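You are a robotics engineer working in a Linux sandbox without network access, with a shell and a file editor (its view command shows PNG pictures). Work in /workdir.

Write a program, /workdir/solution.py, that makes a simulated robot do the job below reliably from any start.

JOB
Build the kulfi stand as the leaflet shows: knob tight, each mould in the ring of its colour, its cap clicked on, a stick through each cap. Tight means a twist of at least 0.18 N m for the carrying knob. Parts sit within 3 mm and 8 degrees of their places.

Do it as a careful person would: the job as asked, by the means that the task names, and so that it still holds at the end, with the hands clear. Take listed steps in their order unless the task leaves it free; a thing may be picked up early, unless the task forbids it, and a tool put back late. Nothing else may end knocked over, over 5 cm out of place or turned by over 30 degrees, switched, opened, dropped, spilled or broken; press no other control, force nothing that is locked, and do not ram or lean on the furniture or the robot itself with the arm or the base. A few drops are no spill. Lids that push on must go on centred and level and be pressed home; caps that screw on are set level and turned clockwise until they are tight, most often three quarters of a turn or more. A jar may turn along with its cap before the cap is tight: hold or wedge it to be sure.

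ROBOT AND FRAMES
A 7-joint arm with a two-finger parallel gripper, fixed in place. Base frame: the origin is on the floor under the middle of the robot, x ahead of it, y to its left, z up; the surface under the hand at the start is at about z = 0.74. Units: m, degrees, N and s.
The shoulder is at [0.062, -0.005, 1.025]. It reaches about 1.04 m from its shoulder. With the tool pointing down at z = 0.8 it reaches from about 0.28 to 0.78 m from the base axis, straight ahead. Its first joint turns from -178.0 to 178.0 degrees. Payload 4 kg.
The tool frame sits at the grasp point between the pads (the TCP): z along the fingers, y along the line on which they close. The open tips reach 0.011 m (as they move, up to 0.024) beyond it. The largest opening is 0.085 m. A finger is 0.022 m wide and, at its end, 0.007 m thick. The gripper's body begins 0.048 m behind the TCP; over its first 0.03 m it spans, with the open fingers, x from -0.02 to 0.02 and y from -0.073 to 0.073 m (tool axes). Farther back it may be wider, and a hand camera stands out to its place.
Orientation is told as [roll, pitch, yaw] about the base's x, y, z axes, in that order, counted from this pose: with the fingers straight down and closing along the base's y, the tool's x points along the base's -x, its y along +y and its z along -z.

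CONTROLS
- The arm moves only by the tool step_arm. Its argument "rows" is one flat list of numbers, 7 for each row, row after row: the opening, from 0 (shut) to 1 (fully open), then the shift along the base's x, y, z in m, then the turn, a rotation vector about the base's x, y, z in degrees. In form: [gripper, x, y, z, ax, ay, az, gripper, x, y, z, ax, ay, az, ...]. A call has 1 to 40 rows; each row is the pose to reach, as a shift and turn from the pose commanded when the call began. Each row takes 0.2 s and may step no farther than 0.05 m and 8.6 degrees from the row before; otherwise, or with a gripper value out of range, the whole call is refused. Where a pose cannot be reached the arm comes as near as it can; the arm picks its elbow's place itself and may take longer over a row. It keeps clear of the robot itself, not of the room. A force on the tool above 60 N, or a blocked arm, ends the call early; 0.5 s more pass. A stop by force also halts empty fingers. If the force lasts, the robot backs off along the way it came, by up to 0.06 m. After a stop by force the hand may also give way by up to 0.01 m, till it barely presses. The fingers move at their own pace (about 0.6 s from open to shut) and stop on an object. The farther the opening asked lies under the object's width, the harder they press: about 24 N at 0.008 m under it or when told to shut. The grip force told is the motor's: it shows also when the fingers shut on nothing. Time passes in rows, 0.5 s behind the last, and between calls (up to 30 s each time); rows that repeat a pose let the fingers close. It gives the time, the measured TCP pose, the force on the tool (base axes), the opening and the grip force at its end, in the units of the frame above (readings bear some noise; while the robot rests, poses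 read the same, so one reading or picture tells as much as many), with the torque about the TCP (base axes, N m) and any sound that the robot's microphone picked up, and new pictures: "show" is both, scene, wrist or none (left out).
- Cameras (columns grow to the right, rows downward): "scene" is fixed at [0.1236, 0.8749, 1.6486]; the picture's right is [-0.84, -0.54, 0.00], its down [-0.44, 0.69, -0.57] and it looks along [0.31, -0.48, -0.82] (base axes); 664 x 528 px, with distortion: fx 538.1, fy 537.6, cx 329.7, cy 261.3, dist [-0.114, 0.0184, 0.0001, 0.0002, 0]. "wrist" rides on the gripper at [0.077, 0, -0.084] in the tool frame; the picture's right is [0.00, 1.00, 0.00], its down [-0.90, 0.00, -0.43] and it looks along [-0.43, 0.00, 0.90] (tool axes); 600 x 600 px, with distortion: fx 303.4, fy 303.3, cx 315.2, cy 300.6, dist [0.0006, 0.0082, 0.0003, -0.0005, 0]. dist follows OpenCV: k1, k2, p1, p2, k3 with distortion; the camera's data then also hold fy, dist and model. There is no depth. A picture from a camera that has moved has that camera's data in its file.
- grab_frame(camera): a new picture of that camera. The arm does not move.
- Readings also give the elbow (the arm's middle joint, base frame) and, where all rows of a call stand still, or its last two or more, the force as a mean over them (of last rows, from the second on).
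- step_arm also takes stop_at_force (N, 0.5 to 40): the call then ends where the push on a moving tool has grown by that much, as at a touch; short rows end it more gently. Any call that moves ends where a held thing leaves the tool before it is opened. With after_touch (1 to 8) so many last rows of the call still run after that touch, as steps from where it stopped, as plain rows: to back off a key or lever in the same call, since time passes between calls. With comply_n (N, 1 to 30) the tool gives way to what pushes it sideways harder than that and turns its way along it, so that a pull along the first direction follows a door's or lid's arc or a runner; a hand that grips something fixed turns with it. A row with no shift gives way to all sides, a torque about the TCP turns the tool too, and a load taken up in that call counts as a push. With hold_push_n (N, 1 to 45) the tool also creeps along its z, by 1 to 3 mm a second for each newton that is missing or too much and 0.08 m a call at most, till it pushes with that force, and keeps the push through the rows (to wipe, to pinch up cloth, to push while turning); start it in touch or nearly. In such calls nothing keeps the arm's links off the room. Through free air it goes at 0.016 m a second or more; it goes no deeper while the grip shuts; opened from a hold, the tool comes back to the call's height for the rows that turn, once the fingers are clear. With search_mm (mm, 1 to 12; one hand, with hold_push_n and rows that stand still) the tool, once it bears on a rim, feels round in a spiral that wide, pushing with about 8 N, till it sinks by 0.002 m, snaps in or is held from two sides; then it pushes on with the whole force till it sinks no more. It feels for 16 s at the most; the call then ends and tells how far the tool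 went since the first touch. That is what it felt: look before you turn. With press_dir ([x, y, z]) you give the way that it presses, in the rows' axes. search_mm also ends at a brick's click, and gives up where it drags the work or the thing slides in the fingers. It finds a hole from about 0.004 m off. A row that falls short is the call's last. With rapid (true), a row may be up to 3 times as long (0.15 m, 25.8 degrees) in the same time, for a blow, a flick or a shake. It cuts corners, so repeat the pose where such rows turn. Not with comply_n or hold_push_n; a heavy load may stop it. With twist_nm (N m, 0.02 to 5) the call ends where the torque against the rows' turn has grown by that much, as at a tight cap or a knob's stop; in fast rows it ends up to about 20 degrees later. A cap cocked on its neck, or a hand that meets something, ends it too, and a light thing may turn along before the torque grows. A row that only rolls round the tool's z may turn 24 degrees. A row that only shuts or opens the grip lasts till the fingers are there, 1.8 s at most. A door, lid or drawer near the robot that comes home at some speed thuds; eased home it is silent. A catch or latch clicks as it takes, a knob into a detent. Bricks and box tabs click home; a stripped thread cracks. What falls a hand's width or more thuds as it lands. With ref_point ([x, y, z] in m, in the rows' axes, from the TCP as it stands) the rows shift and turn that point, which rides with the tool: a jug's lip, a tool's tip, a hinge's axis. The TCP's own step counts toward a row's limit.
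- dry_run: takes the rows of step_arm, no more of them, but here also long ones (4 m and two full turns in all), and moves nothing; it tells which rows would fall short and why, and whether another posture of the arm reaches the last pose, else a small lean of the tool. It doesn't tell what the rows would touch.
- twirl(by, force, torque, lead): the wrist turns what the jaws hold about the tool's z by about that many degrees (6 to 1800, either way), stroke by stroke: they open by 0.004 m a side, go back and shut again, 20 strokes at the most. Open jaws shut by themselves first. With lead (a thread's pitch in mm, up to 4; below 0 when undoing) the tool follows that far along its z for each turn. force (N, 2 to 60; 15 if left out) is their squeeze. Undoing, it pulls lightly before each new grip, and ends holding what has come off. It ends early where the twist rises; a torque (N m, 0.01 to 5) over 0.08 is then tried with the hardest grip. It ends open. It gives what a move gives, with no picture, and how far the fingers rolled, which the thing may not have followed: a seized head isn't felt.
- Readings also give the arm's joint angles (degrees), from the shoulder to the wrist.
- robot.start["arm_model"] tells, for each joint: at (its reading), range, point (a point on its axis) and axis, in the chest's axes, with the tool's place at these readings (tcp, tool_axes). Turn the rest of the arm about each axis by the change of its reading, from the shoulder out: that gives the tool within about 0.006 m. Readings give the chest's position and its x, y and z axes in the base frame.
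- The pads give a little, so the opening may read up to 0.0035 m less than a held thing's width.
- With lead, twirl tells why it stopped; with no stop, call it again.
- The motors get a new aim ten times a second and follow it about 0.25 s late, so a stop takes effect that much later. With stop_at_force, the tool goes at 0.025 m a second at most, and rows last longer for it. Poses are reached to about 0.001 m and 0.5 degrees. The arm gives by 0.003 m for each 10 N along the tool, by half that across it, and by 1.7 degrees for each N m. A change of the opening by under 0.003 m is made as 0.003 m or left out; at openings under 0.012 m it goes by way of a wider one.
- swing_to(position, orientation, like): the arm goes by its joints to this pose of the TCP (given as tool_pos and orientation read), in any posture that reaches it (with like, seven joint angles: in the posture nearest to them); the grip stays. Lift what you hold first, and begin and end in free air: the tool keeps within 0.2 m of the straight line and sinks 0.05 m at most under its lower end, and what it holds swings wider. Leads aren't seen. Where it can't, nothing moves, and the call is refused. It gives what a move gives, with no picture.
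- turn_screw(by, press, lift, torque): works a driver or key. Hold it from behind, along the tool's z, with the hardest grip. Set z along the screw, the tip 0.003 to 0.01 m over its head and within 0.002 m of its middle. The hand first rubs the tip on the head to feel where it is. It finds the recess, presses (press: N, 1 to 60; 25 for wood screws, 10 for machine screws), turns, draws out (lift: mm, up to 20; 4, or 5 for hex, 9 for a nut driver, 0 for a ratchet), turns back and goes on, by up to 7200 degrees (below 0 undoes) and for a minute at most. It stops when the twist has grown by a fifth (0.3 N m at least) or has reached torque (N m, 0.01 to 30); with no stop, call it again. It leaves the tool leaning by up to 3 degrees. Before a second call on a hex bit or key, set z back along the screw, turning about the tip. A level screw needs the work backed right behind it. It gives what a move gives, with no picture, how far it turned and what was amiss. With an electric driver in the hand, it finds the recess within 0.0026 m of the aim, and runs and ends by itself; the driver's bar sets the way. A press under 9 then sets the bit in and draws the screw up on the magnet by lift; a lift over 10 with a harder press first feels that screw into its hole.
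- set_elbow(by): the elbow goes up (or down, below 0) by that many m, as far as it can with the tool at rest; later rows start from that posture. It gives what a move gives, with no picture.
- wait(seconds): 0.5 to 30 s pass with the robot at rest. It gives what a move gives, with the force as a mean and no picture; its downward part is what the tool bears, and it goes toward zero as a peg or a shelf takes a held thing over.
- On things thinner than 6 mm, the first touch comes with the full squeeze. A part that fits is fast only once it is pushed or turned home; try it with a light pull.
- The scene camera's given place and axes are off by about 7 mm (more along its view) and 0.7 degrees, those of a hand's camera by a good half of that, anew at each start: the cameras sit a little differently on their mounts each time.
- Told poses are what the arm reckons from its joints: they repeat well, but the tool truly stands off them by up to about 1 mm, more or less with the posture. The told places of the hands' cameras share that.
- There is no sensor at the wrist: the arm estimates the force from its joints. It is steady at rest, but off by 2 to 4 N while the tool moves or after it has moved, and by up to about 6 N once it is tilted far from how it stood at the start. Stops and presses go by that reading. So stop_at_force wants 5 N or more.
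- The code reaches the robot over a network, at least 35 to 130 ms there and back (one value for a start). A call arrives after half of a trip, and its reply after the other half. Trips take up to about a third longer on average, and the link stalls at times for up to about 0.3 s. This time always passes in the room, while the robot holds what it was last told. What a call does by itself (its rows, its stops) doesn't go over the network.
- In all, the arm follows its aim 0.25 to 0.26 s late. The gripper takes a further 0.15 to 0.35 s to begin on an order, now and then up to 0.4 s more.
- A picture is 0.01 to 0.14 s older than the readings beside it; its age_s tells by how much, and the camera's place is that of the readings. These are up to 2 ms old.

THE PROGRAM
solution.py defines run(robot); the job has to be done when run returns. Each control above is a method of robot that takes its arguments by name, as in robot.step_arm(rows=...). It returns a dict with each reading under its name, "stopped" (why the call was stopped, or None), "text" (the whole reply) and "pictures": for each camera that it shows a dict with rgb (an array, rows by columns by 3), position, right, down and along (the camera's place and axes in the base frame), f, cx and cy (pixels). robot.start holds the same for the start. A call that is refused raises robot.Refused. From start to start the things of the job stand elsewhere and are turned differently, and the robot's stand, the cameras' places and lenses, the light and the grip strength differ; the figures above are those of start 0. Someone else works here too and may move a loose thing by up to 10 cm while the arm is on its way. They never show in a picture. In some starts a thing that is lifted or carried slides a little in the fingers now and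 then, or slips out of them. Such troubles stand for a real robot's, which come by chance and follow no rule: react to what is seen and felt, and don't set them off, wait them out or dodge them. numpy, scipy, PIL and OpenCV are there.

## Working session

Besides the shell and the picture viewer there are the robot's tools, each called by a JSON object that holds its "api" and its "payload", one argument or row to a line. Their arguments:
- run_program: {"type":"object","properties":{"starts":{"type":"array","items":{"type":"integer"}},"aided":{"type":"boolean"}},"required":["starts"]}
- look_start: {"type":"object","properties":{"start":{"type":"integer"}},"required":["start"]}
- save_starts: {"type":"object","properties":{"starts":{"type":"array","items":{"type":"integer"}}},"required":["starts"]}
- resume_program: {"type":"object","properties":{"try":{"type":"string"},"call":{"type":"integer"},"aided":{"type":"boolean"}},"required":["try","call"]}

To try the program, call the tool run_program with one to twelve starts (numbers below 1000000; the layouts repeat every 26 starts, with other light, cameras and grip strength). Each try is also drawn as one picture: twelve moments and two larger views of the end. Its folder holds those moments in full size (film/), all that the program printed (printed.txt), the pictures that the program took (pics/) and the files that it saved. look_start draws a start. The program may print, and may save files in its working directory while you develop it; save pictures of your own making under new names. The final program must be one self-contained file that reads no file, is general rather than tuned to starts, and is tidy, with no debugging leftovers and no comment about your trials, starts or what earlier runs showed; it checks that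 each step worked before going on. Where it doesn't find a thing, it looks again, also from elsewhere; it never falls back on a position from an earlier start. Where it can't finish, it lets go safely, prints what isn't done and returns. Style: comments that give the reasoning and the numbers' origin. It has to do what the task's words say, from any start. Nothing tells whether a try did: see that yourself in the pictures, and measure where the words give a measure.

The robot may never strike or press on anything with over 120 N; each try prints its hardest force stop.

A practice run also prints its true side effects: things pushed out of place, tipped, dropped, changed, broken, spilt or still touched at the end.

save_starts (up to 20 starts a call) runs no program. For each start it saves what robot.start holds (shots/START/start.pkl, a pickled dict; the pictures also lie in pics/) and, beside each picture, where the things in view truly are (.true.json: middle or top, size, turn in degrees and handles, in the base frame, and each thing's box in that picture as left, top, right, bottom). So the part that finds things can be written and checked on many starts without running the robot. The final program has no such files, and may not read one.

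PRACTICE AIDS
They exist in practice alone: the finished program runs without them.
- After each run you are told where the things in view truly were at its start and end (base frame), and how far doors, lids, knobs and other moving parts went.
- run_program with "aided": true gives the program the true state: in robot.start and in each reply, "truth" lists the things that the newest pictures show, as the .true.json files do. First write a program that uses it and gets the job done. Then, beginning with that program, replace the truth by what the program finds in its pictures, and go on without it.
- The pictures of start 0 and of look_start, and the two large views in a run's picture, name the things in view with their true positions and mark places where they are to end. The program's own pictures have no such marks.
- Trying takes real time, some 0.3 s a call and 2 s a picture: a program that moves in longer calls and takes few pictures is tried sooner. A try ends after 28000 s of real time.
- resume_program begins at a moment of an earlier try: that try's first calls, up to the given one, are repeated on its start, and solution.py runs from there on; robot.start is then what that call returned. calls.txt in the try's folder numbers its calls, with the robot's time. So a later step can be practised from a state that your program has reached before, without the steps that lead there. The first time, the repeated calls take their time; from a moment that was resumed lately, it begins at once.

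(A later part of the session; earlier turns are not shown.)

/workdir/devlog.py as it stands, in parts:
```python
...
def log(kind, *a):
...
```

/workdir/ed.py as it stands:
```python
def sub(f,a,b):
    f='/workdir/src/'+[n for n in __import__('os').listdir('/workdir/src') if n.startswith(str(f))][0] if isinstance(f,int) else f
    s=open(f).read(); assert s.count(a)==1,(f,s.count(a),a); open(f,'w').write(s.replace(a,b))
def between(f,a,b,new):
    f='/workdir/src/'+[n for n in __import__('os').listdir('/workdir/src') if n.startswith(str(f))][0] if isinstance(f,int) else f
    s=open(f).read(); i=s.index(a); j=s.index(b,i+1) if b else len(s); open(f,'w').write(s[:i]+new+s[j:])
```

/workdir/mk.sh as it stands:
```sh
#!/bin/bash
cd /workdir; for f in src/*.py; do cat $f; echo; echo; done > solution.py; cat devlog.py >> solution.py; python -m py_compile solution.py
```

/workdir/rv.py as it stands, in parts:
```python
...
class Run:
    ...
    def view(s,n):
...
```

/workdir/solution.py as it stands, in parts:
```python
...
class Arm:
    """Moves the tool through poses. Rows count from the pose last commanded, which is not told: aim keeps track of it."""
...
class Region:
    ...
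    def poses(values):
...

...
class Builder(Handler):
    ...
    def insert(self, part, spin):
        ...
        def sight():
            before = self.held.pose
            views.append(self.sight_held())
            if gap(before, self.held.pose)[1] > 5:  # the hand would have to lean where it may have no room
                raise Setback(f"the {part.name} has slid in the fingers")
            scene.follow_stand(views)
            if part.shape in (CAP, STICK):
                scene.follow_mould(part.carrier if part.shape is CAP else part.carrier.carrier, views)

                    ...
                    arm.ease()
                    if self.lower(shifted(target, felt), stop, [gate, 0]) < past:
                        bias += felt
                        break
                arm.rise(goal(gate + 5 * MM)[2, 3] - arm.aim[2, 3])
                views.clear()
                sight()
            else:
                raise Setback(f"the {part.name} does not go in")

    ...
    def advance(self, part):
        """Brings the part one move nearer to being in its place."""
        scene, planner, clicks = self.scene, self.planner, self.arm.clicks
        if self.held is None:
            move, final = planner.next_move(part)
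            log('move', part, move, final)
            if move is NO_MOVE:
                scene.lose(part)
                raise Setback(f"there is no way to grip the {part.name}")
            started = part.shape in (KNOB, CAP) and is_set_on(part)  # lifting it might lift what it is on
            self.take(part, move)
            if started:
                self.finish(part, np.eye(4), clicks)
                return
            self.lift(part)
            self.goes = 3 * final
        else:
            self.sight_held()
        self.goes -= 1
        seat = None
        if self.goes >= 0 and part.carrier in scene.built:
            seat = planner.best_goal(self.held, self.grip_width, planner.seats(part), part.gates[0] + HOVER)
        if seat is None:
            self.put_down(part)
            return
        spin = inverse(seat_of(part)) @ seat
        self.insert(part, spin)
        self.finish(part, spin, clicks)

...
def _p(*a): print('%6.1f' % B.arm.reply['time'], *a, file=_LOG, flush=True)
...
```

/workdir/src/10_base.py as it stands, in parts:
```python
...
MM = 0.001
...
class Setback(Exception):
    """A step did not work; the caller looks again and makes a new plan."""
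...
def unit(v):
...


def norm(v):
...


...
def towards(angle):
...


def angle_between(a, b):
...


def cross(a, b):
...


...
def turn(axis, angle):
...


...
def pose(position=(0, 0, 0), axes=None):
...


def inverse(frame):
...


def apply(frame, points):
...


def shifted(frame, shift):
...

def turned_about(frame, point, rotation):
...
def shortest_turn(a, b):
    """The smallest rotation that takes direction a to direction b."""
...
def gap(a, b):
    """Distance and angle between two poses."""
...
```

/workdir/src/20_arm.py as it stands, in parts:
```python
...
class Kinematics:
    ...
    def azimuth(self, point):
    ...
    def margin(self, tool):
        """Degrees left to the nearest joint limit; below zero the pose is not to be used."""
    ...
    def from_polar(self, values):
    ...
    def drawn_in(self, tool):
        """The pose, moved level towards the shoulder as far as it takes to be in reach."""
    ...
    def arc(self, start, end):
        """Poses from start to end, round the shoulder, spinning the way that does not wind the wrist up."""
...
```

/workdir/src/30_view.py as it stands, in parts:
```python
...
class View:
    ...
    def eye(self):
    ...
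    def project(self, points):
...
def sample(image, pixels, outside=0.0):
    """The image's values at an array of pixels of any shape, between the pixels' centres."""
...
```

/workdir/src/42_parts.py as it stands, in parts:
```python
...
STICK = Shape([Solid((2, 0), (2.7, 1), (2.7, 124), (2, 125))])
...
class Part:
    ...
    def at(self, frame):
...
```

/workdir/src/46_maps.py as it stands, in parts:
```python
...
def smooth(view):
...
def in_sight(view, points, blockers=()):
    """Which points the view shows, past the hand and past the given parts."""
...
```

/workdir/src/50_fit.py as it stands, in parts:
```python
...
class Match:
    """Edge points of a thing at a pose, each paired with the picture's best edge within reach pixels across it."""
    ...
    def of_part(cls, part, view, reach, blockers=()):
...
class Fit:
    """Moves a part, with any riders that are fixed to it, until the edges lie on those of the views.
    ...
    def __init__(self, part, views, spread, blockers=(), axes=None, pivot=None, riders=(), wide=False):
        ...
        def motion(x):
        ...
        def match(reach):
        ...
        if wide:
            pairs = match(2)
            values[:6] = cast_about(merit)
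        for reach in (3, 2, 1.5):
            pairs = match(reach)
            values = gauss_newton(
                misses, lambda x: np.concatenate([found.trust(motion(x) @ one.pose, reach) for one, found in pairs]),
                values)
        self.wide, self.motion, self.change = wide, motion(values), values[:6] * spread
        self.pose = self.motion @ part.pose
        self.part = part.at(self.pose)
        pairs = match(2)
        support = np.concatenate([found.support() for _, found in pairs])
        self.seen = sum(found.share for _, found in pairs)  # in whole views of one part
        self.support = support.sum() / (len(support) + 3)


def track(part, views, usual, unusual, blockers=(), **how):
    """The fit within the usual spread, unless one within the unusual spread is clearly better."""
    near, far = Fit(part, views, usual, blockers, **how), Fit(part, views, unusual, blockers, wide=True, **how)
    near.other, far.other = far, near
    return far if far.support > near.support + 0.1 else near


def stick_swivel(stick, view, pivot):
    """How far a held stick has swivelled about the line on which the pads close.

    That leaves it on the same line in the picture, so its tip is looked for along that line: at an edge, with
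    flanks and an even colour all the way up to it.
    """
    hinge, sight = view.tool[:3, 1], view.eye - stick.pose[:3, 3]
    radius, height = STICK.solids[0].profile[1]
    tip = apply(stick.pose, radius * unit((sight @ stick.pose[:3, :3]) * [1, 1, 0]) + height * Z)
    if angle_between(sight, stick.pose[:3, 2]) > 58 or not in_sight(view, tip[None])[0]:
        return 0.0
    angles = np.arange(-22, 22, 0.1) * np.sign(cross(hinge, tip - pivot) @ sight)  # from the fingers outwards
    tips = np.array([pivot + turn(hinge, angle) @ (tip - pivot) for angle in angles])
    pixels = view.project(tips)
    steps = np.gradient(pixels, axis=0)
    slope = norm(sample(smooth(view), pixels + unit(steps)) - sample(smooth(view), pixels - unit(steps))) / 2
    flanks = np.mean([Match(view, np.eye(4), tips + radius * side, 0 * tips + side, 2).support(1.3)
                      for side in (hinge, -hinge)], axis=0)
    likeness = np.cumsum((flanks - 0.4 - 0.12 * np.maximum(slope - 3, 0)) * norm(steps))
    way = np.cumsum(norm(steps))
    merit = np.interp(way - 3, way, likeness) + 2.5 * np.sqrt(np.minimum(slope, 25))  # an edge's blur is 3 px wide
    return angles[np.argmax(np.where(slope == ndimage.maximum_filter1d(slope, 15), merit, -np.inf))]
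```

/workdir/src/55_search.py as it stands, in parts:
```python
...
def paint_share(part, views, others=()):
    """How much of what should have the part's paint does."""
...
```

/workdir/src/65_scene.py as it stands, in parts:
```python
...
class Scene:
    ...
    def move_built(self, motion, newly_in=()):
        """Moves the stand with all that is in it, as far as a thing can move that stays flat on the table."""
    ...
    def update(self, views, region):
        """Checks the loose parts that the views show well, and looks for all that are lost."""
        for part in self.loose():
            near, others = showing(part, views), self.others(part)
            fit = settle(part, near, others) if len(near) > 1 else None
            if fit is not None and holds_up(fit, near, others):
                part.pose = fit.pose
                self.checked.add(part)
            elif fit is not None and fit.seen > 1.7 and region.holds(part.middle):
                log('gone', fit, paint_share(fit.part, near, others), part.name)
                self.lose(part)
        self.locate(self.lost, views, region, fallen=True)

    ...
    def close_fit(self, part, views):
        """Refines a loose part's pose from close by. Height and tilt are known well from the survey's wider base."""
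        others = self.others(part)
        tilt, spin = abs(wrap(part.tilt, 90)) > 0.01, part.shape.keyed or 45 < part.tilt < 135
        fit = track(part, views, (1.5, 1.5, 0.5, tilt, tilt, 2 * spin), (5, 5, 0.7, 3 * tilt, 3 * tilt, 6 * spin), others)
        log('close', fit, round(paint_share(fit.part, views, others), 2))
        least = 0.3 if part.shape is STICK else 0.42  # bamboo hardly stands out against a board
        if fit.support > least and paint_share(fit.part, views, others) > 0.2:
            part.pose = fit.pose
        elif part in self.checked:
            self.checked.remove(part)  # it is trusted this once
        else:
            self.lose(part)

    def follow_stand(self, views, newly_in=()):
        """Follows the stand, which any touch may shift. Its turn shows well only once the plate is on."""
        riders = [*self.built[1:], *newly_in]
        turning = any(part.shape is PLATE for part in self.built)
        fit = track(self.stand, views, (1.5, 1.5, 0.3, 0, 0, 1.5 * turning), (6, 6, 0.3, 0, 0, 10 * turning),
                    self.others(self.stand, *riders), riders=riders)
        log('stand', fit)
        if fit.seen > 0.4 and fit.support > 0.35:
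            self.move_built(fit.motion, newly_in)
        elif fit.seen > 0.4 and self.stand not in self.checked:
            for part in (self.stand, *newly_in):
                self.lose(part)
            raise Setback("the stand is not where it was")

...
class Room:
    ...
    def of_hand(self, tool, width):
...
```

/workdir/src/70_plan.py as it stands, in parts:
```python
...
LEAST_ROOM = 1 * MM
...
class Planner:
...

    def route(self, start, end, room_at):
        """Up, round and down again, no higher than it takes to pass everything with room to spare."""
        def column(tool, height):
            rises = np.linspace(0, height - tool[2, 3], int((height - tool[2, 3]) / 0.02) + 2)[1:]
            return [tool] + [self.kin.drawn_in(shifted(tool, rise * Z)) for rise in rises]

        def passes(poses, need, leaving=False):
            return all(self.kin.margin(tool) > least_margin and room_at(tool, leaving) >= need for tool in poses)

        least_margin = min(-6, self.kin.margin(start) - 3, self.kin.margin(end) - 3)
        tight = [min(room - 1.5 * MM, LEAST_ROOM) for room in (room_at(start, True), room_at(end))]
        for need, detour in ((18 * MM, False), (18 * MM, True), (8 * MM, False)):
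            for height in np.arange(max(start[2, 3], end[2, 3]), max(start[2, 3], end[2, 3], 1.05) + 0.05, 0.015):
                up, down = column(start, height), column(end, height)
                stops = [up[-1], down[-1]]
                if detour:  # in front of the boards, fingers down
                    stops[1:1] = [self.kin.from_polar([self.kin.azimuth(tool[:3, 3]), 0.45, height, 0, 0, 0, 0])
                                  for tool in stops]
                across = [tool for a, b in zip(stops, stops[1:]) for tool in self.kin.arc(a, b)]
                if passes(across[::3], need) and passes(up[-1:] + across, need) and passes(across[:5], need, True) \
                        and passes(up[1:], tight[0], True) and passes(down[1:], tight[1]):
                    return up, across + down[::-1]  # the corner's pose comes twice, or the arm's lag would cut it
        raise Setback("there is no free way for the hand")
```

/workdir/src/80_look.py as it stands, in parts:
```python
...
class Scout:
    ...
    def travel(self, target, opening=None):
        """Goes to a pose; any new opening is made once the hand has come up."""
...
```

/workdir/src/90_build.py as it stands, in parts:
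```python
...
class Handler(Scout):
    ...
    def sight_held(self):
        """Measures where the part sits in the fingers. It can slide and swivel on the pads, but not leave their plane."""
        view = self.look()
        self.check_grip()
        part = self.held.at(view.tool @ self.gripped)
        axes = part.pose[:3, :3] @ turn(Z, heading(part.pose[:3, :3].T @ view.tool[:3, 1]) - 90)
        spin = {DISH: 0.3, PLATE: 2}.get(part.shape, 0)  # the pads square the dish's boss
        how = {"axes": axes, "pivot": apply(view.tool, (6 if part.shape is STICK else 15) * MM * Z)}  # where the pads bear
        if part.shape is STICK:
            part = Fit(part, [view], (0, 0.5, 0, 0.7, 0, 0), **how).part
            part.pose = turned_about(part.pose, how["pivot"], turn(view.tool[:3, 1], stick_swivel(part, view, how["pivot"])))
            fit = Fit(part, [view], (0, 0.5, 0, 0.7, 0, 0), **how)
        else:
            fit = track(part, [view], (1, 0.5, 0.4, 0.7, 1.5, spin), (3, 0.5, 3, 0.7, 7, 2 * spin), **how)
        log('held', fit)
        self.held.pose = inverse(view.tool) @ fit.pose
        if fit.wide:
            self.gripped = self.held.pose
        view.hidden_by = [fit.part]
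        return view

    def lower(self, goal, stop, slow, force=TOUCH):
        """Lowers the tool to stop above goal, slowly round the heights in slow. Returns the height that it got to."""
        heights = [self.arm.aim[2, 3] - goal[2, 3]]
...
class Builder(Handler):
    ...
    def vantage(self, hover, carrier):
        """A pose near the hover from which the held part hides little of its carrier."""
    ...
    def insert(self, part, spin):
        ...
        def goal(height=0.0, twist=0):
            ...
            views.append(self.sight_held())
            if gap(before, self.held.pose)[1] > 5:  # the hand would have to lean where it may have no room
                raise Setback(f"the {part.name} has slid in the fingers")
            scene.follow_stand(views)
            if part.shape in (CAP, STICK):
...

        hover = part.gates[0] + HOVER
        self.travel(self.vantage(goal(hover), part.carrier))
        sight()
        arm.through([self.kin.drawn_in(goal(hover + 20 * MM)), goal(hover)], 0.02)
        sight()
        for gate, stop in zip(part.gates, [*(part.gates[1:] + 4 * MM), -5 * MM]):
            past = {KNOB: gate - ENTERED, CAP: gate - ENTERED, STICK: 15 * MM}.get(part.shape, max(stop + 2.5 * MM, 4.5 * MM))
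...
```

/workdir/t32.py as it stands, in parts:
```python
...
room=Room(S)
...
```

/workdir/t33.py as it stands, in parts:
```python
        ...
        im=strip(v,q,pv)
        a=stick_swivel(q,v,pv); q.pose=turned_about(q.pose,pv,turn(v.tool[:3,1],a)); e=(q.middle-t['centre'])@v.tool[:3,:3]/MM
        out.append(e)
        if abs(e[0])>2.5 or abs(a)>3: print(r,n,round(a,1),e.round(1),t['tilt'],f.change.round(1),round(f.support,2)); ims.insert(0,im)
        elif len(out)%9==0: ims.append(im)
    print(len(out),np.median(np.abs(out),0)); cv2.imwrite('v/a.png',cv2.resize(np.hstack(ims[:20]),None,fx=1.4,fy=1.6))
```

View /workdir/v/a.png

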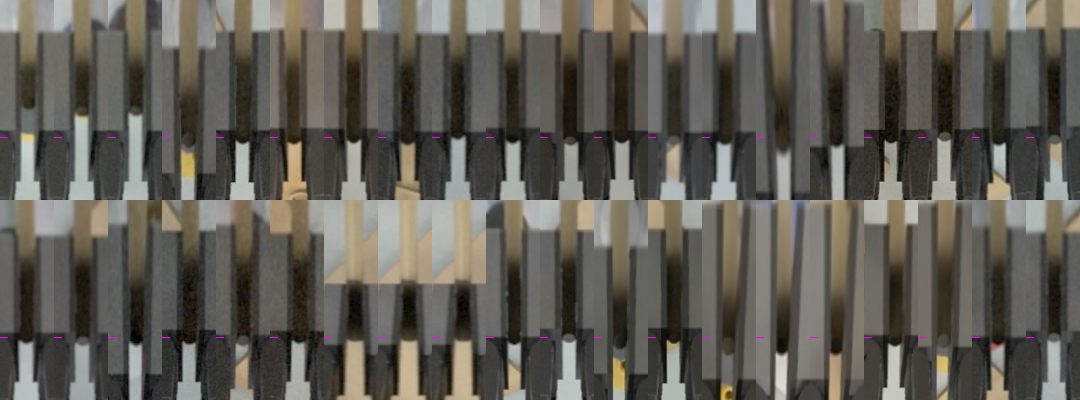

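```bash
cd /workdir && export OMP_NUM_THREADS=1 OPENBLAS_NUM_THREADS=1 && python - <<'E'
from ed import *
between(50,"        self.wide, self.motion, self.change","def track",'''        self.wide, self.change = wide, values[:6] * spread
        self.pose = motion(values) @ part.pose
        if not part.shape.keyed:  # a spin about its own axis does not show, so none is made up
            self.pose[:3, :3] = shortest_turn(part.pose[:3, 2], self.pose[:3, 2]) @ part.pose[:3, :3]
        self.part, self.motion = part.at(self.pose), self.pose @ inverse(part.pose)
        self.matches = [found for _, found in match(2)]
        self.seen, self.support = self.evidence(views)

    def evidence(self, views):
        """How much these views show, in whole views of one part, and what share of those edges is met."""
        matches = [found for found in self.matches if found.view in views]
        support = np.concatenate([found.support() for found in matches])
        return sum(found.share for found in matches), support.sum() / (len(support) + 3)


''')
between(50,"def track",None,'''def track(part, views, usual, unusual, blockers=(), **how):
    """The fit within the usual spread, unless one within the unusual is clearly better: the more so, the less is seen."""
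    near, far = Fit(part, views, usual, blockers, **how), Fit(part, views, unusual, blockers, wide=True, **how)
    near.other, far.other = far, near
    return far if far.support > near.support + 0.08 / np.clip(near.seen, 0.1, 0.8) else near


def colour_slopes(view, points):
    """Along a line of points: the change of each colour per pixel, and the steps in pixels."""
    pixels = view.project(points)
    steps = np.gradient(pixels, axis=0)
    return (sample(smooth(view), pixels + unit(steps)) - sample(smooth(view), pixels - unit(steps))) / 2, steps


def peaks(values):
    return values == ndimage.maximum_filter1d(values, 15)


def stick_slide(stick, view):
    """How far a held stick has slid along itself. Between the pads it is dark, up to where its upper end shows."""
    far_side = -unit(((view.eye - stick.middle) @ stick.pose[:3, :3]) * [1, 1, 0])
    slides = np.arange(-22, 4, 0.1) * MM
    rims = apply(stick.pose, 0.85 * STICK.radius * far_side + (STICK.height + slides[:, None]) * Z)
    rise = colour_slopes(view, rims)[0].max(1)
    ends = slides[peaks(rise) & (rise > max(8, 0.4 * rise.max()))]
    return ends[0] if len(ends) else 0.0


def stick_swivel(stick, view, pivot):
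    """How far a held stick has swivelled about the line on which the pads close.

    That leaves it on the same line in the picture, so its tip is looked for along that line: at an edge, with
    flanks and an even colour all the way from the fingertips up to it.
    """
    hinge, sight = view.tool[:3, 1], view.eye - stick.pose[:3, 3]
    radius, height = STICK.solids[0].profile[1]
    tip = apply(stick.pose, radius * unit((sight @ stick.pose[:3, :3]) * [1, 1, 0]) + height * Z)
    if angle_between(sight, stick.pose[:3, 2]) > 58 or not in_sight(view, tip[None])[0]:
        return 0.0
    end_on = angle_between(tip - pivot, pivot - view.eye)
    angles = np.arange(-min(end_on, 22), 22, 0.1) * np.sign(cross(hinge, tip - pivot) @ sight)  # from the fingers outwards
    tips = np.array([pivot + turn(hinge, angle) @ (tip - pivot) for angle in angles])
    slope, steps = map(norm, colour_slopes(view, tips))
    flanks = np.mean([Match(view, np.eye(4), tips + radius * side, 0 * tips + side, 2).support(1.3)
                      for side in (hinge, -hinge)], axis=0)
    likeness = np.cumsum((flanks - 0.4 - 0.12 * np.maximum(slope - 3, 0)) * steps * in_sight(view, tips + 5 * MM * hinge))
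    way = np.cumsum(steps)
    merit = np.interp(way - 3, way, likeness) + 2.5 * np.sqrt(np.minimum(slope, 25))  # an edge's blur is 3 px wide
    return angles[np.argmax(np.where(peaks(slope), merit - 0.2 * np.abs(angles), -np.inf))]
''')
between(90,"        if part.shape is STICK:\n            part = Fit(","        view.hidden_by",'''        if part.shape is STICK:
            for _ in range(2):  # slide and swivel each shift the other's reading a little
                part = Fit(part, [view], (0, 0.5, 0, 0.7, 0, 0), **how).part
                part.pose = shifted(part.pose, stick_slide(part, view) * part.pose[:3, 2])
                part.pose = turned_about(part.pose, pivot, turn(view.tool[:3, 1], stick_swivel(part, view, pivot)))
            log('held', Fit(part, [view], (0, 0, 0, 0, 0, 0)))
        else:
            fit = track(part, [view], (1, 0.5, 0.4, 0.7, 1.5, spin), (3, 0.5, 4.5, 0.7, 7, 2 * spin), **how)
            log('held', fit)
            part = fit.part
        self.held.pose = inverse(view.tool) @ part.pose
        distance, angle = gap(self.held.pose, self.gripped)
        if distance > 5 * MM or angle > 5:
            self.gripped = self.held.pose
''')
sub(90,'''        how = {"axes": axes, "pivot": apply(view.tool, (6 if part.shape is STICK else 15) * MM * Z)}  # where the pads bear
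''','''        pivot = apply(view.tool, (6 if part.shape is STICK else 15) * MM * Z)  # where the pads bear
        how = {"axes": axes, "pivot": pivot}
''')
between(90,"        self.travel(self.vantage(","        for gate, stop in zip",'''        self.travel(self.vantage(goal(hover), part.carrier))
        sight()
        self.travel(goal(hover))
        sight()
''')
between(65,"        least = 0.3 if","            part.pose = fit.pose",'''        least = 0.2 if part.shape is STICK else 0.4  # bamboo hardly stands out against a board
        seen, support = fit.evidence(views[-1:])  # it may have been moved since the view before
        if seen < 0.2 or support > least and paint_share(fit.part, views[-1:], others) > 0.2:
''')
between(65,"        if fit.seen > 0.4 and fit.support > 0.35:\n            self.move_built","            for part in (self.stand",'''        seen, support = fit.evidence(views[-1:])
        if seen > 0.4 and support > 0.3:
            self.move_built(fit.motion, newly_in)
        elif seen > 0.4 and self.stand not in self.checked:
''')
between(70,"    def route",None,'''    def route(self, start, end, room_at):
        """Up, round and down again, no higher than it takes to pass everything with room to spare.

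        Returns the way up and the rest. From under the stand's plate, the way up begins with a step to the side.
        """
        def column(tool, height):
            rises = np.linspace(0, height - tool[2, 3], int((height - tool[2, 3]) / 0.02) + 2)[1:]
            return [tool] + [self.kin.drawn_in(shifted(tool, rise * Z)) for rise in rises]

        def passes(poses, need, leaving=False):
            return all(self.kin.margin(tool) > least_margin and room_at(tool, leaving) >= need for tool in poses)

        least_margin = min(-6, self.kin.margin(start) - 3, self.kin.margin(end) - 3)
        tight = [min(room - 1.5 * MM, LEAST_ROOM) for room in (room_at(start, True), room_at(end))]
        lowest = max(start[2, 3], end[2, 3])
        asides = ([shifted(start, 0.01 * step * towards(way)) for step in range(steps + 1)]
                  for steps in (0, 2, 4, 8) for way in range(0, 360, 45))
        aside = next((way for way in asides if passes(way + column(way[-1], lowest + 0.06), tight[0], True)), [start])
        for need, detour in ((18 * MM, False), (18 * MM, True), (8 * MM, False), (8 * MM, True)):
            for height in np.arange(lowest, max(lowest, 1.1) + 0.05, 0.015):
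                up, down = aside[:-1] + column(aside[-1], height), column(end, height)
                stops = [up[-1], down[-1]]
                if detour:  # in front of the boards, fingers down
                    stops[1:1] = [self.kin.from_polar([self.kin.azimuth(tool[:3, 3]), 0.45, height, 0, 0, 0, 0])
                                  for tool in stops]
                across = [tool for a, b in zip(stops, stops[1:]) for tool in self.kin.arc(a, b)]
                if (passes(across[::3], need) and passes(up[-1:] + across, need) and passes(across[:5], need, True)
                        and passes(up[1:], tight[0], True) and passes(down[1:], tight[1])):
                    return up, across + down[::-1]  # the corner's pose comes twice, or the arm's lag would cut it
        raise Setback("there is no free way for the hand")
''')
sub('t33.py',"a=stick_swivel(q,v,pv); q.pose=turned_about(q.pose,pv,turn(v.tool[:3,1],a)); e=","""a=s=0;q=p
        for _ in range(2):
            q=Fit(q,[v],(0,.5,0,.7,0,0),axes=ax,pivot=pv).part; d=stick_slide(q,v); s+=d/MM; q.pose=shifted(q.pose,d*q.pose[:3,2]); d=stick_swivel(q,v,pv); a+=d; q.pose=turned_about(q.pose,pv,turn(v.tool[:3,1],d))
        SL.append((s,a)); e=""")
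sub('t33.py',"out=[];","out=[];SL=[];")
sub('t33.py',"if abs(e[0])>2.5 or abs(a)>3: print(r,n,round(a,1),e.round(1),t['tilt'],f.change.round(1),round(f.support,2))","if abs(e[0])>2.5 or abs(a)>3 or abs(s)>2.5: print(r,n,round(a,1),round(s,1),e.round(1),t['tilt'])")
sub('t33.py',"np.median(np.abs(out),0));","np.median(np.abs(out),0),np.median(out,0),np.percentile(SL,[10,50,90],axis=0).T);")
E
python t33.py '015_*' '018_*'; cat >> t32.py <<'E'
def room_at(t,l=0): return min(room.of_hand(t,.005),room.of_part(STICK,t@hp))
up,on=P.route(T,E,room_at); print([t[:3,3].round(3) for t in up[:6]],len(on))
E
python t32.py | tail -1
```

```text
015_start0 73 1.2 2.5 [ 0.3  0.2 -1.7] 1
015_start12 156 -1.0 -11.4 [ 0.1 -0.7  0.2] 1
015_start12 157 -1.1 -11.4 [0.8 0.3 1. ] 3
015_start12 158 -5.2 -12.7 [ 2.1 -0.2  3.1] 9
015_start12 159 -13.2 -16.3 [-3.8  0.2  6.2] 10
015_start12 160 -6.6 -15.1 [ 4.1 -0.3  6.2] 10
015_start12 161 -13.2 -16.3 [-3.7 -0.2  6. ] 3
015_start12 162 -14.0 -16.5 [-3.6  0.5  7.2] 4
015_start12 163 -15.4 -20.4 [-2.6 -0.2 11. ] 8
015_start12 164 -39.5 -26.9 [-28.3  -0.4   4.6] 13
015_start12 165 -29.3 -33.4 [-16.6   0.5  20.5] 14
015_start12 166 -29.1 -31.2 [-15.4  -1.5  18.8] 14
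015_start12 167 -37.5 -34.0 [-27.8  -0.1  14.6] 12
015_start12 168 -29.1 -32.1 [-16.2  -0.3  19.6] 11
015_start12 196 0.0 -15.2 [-11.3  -1.4   9.8] 179
015_start12 197 0.0 -15.2 [-11.4  -0.7  10.3] 180
015_start4 114 -0.8 -4.0 [ 0.1 -0.6  5.1] 0
018_start1 92 -1.2 -3.3 [-0.6  0.2  4.4] 0
018_start1 112 -0.9 -3.0 [-1.1  0.4  3.3] 0
018_start2 73 -1.1 -4.2 [-1.1  0.3  4.8] 0
018_start2 88 -0.9 -3.8 [-0.8  0.5  4. ] 0
018_start2 89 -0.9 -3.8 [-1.2 -0.   4.3] 0
018_start20 79 -0.8 -3.6 [-2.   1.9  4.2] 0
018_start20 99 -1.1 -2.6 [-1.5  1.5  3.6] 0
018_start20 100 -1.0 -2.6 [-2.2  1.5  3.7] 0
018_start22 78 7.3 -0.1 [ 0.5 -0.4 -0.3] 8
018_start22 79 7.3 -0.1 [ 0.4 -0.4 -0.4] 8
018_start22 80 7.3 -0.1 [-0.3 -0.8 -0. ] 0
018_start22 93 0.1 -4.3 [-1.1 -0.5  4.1] 1
018_start22 94 0.2 -4.3 [-0.8 -0.2  4.6] 1
018_start25 89 0.6 -4.0 [-0.1  0.1  4. ] 1
018_start25 104 0.1 -3.8 [-1.5 -0.1  3.6] 1
018_start25 105 0.1 -3.8 [-0.4 -0.   3.5] 1
018_start7 79 0.7 2.5 [ 1.3 -0.7 -2.1] 1
018_start7 82 0.4 2.6 [ 1.   0.3 -2.6] 20
018_start7 83 0.4 2.6 [ 1.   0.3 -2.7] 20
018_start7 84 0.7 2.5 [ 1.2 -0.2 -2.8] 1
018_start7 85 0.7 2.5 [ 1.2 -0.5 -2.7] 1
018_start7 86 0.7 2.5 [ 0.9 -0.6 -1.8] 1
018_start7 87 -0.2 -5.2 [-1.7  0.5  4.6] 1
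018_start7 105 3.8 -0.6 [0.2 0.1 0.8] 3
018_start7 106 3.5 2.5 [-0.2 -0.1 -2.2] 1
018_start9 74 1.0 3.1 [ 0.5  1.1 -2.4] 0
018_start9 88 -1.0 -4.5 [-0.8 -0.4  4.1] 0
018_start9 89 -1.0 -4.4 [-0.7  0.1  3.7] 0
169 [0.431 0.327 0.645] [-0.154 -0.004  0.274] [[-4.42  0.    2.1 ]
 [-1.1   0.    1.5 ]]
[array([0.616, 0.066, 0.818]), array([0.626, 0.066, 0.818]), array([0.636, 0.066, 0.818]), array([0.636, 0.066, 0.837]), array([0.636, 0.066, 0.856]), array([0.636, 0.066, 0.875])] 16
```

```bash
cd /workdir && export OMP_NUM_THREADS=1 OPENBLAS_NUM_THREADS=1 && python - <<'E'
from ed import *
between(50,"def stick_slide","def stick_swivel",'''def stick_slide(stick, view):
    """How far a held stick has slid along itself. Between the pads it is dark, up to where its upper end shows.

    The end's face may be lit or not, which moves its edge by 5 mm: a slide that is shorter is not told.
    """
    far_side = -unit(((view.eye - stick.middle) @ stick.pose[:3, :3]) * [1, 1, 0])
    slides = np.arange(-22, 4, 0.1) * MM
    slopes = colour_slopes(view, apply(stick.pose, STICK.radius * far_side + (STICK.height + slides[:, None]) * Z))[0]
    rise = slopes.max(1)
    ends = slides[peaks(rise) & (rise > max(8, 0.4 * rise.max()))]
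    return ends[0] if len(ends) and norm(slopes[slides > -5 * MM]).max() < 10 else 0.0


''')
E
python t33.py '015_*' '018_*' | grep -v "start12 16"
```

```text
015_start12 156 -1.1 -11.8 [ 0.  -0.7  0.6] 1
015_start12 157 -1.4 -11.8 [0.5 0.3 1.4] 3
015_start12 158 -5.2 -13.0 [ 2.  -0.2  3.4] 9
015_start12 159 -11.4 0.0 [ 1.5 -0.  -9.3] 10
018_start22 78 7.4 0.0 [ 0.6 -0.4 -0.4] 8
018_start22 79 7.4 0.0 [ 0.5 -0.4 -0.5] 8
018_start22 80 7.3 0.0 [-0.3 -0.8 -0.1] 0
018_start7 105 3.9 0.0 [ 0.3 -0.   0.2] 3
018_start7 106 3.1 0.0 [-0.9 -0.1  0.2] 1
169 [0.402 0.326 0.527] [-0.013 -0.019  0.378] [[ 0.    0.    0.  ]
 [-1.12 -0.2   1.62]]
```

```bash
cd /workdir && python - <<'E'
from ed import *
sub(90,'''            if gap(before, self.held.pose)[1] > 5:  # the hand would have to lean where it may have no room
''','''            if self.gripped is not before:  # the hand needs another pose, and maybe another side to have room there
''')
sub(90,"            before = self.held.pose\n","            before = self.gripped\n")
sub(90,'''                raise Setback(f"the {part.name} does not go in")''','''                self.goes -= 2
                raise Setback(f"the {part.name} does not go in")''')
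sub(90,"self.goes = 3 * final","self.goes = 5 * final")
E
cat > drop.py <<'E'
_RNG = np.random.default_rng(); _DROPPED = {}
_follow = Arm.follow
def _f(self, poses, **o):
    h = B.held
    if h is not None and not o and len(poses) > 12 and h.name not in _DROPPED and gap(poses[0], poses[-1])[0] > .1:
        _DROPPED[h.name] = _RNG.random() < 0.25
        if _DROPPED[h.name]:
            k = int(_RNG.integers(1, min(len(poses) - 6, 12)))
            _follow(self, poses[:k]); keep = self.opening; self.opening = B.grip_width + .012; _follow(self, poses[k:k + 4]); self.opening = keep
            _p('   DROP', h.name, self.tool[:3, 3]); self.aim = self.tool
            raise Setback('dev drop')
    return _follow(self, poses, **o)
Arm.follow = _f
E
./mk.sh && cat drop.py >> solution.py && python -m py_compile solution.py; sed -i 's/|undone/|undone|DROP/' sm.py
```

```text
(no output)
```

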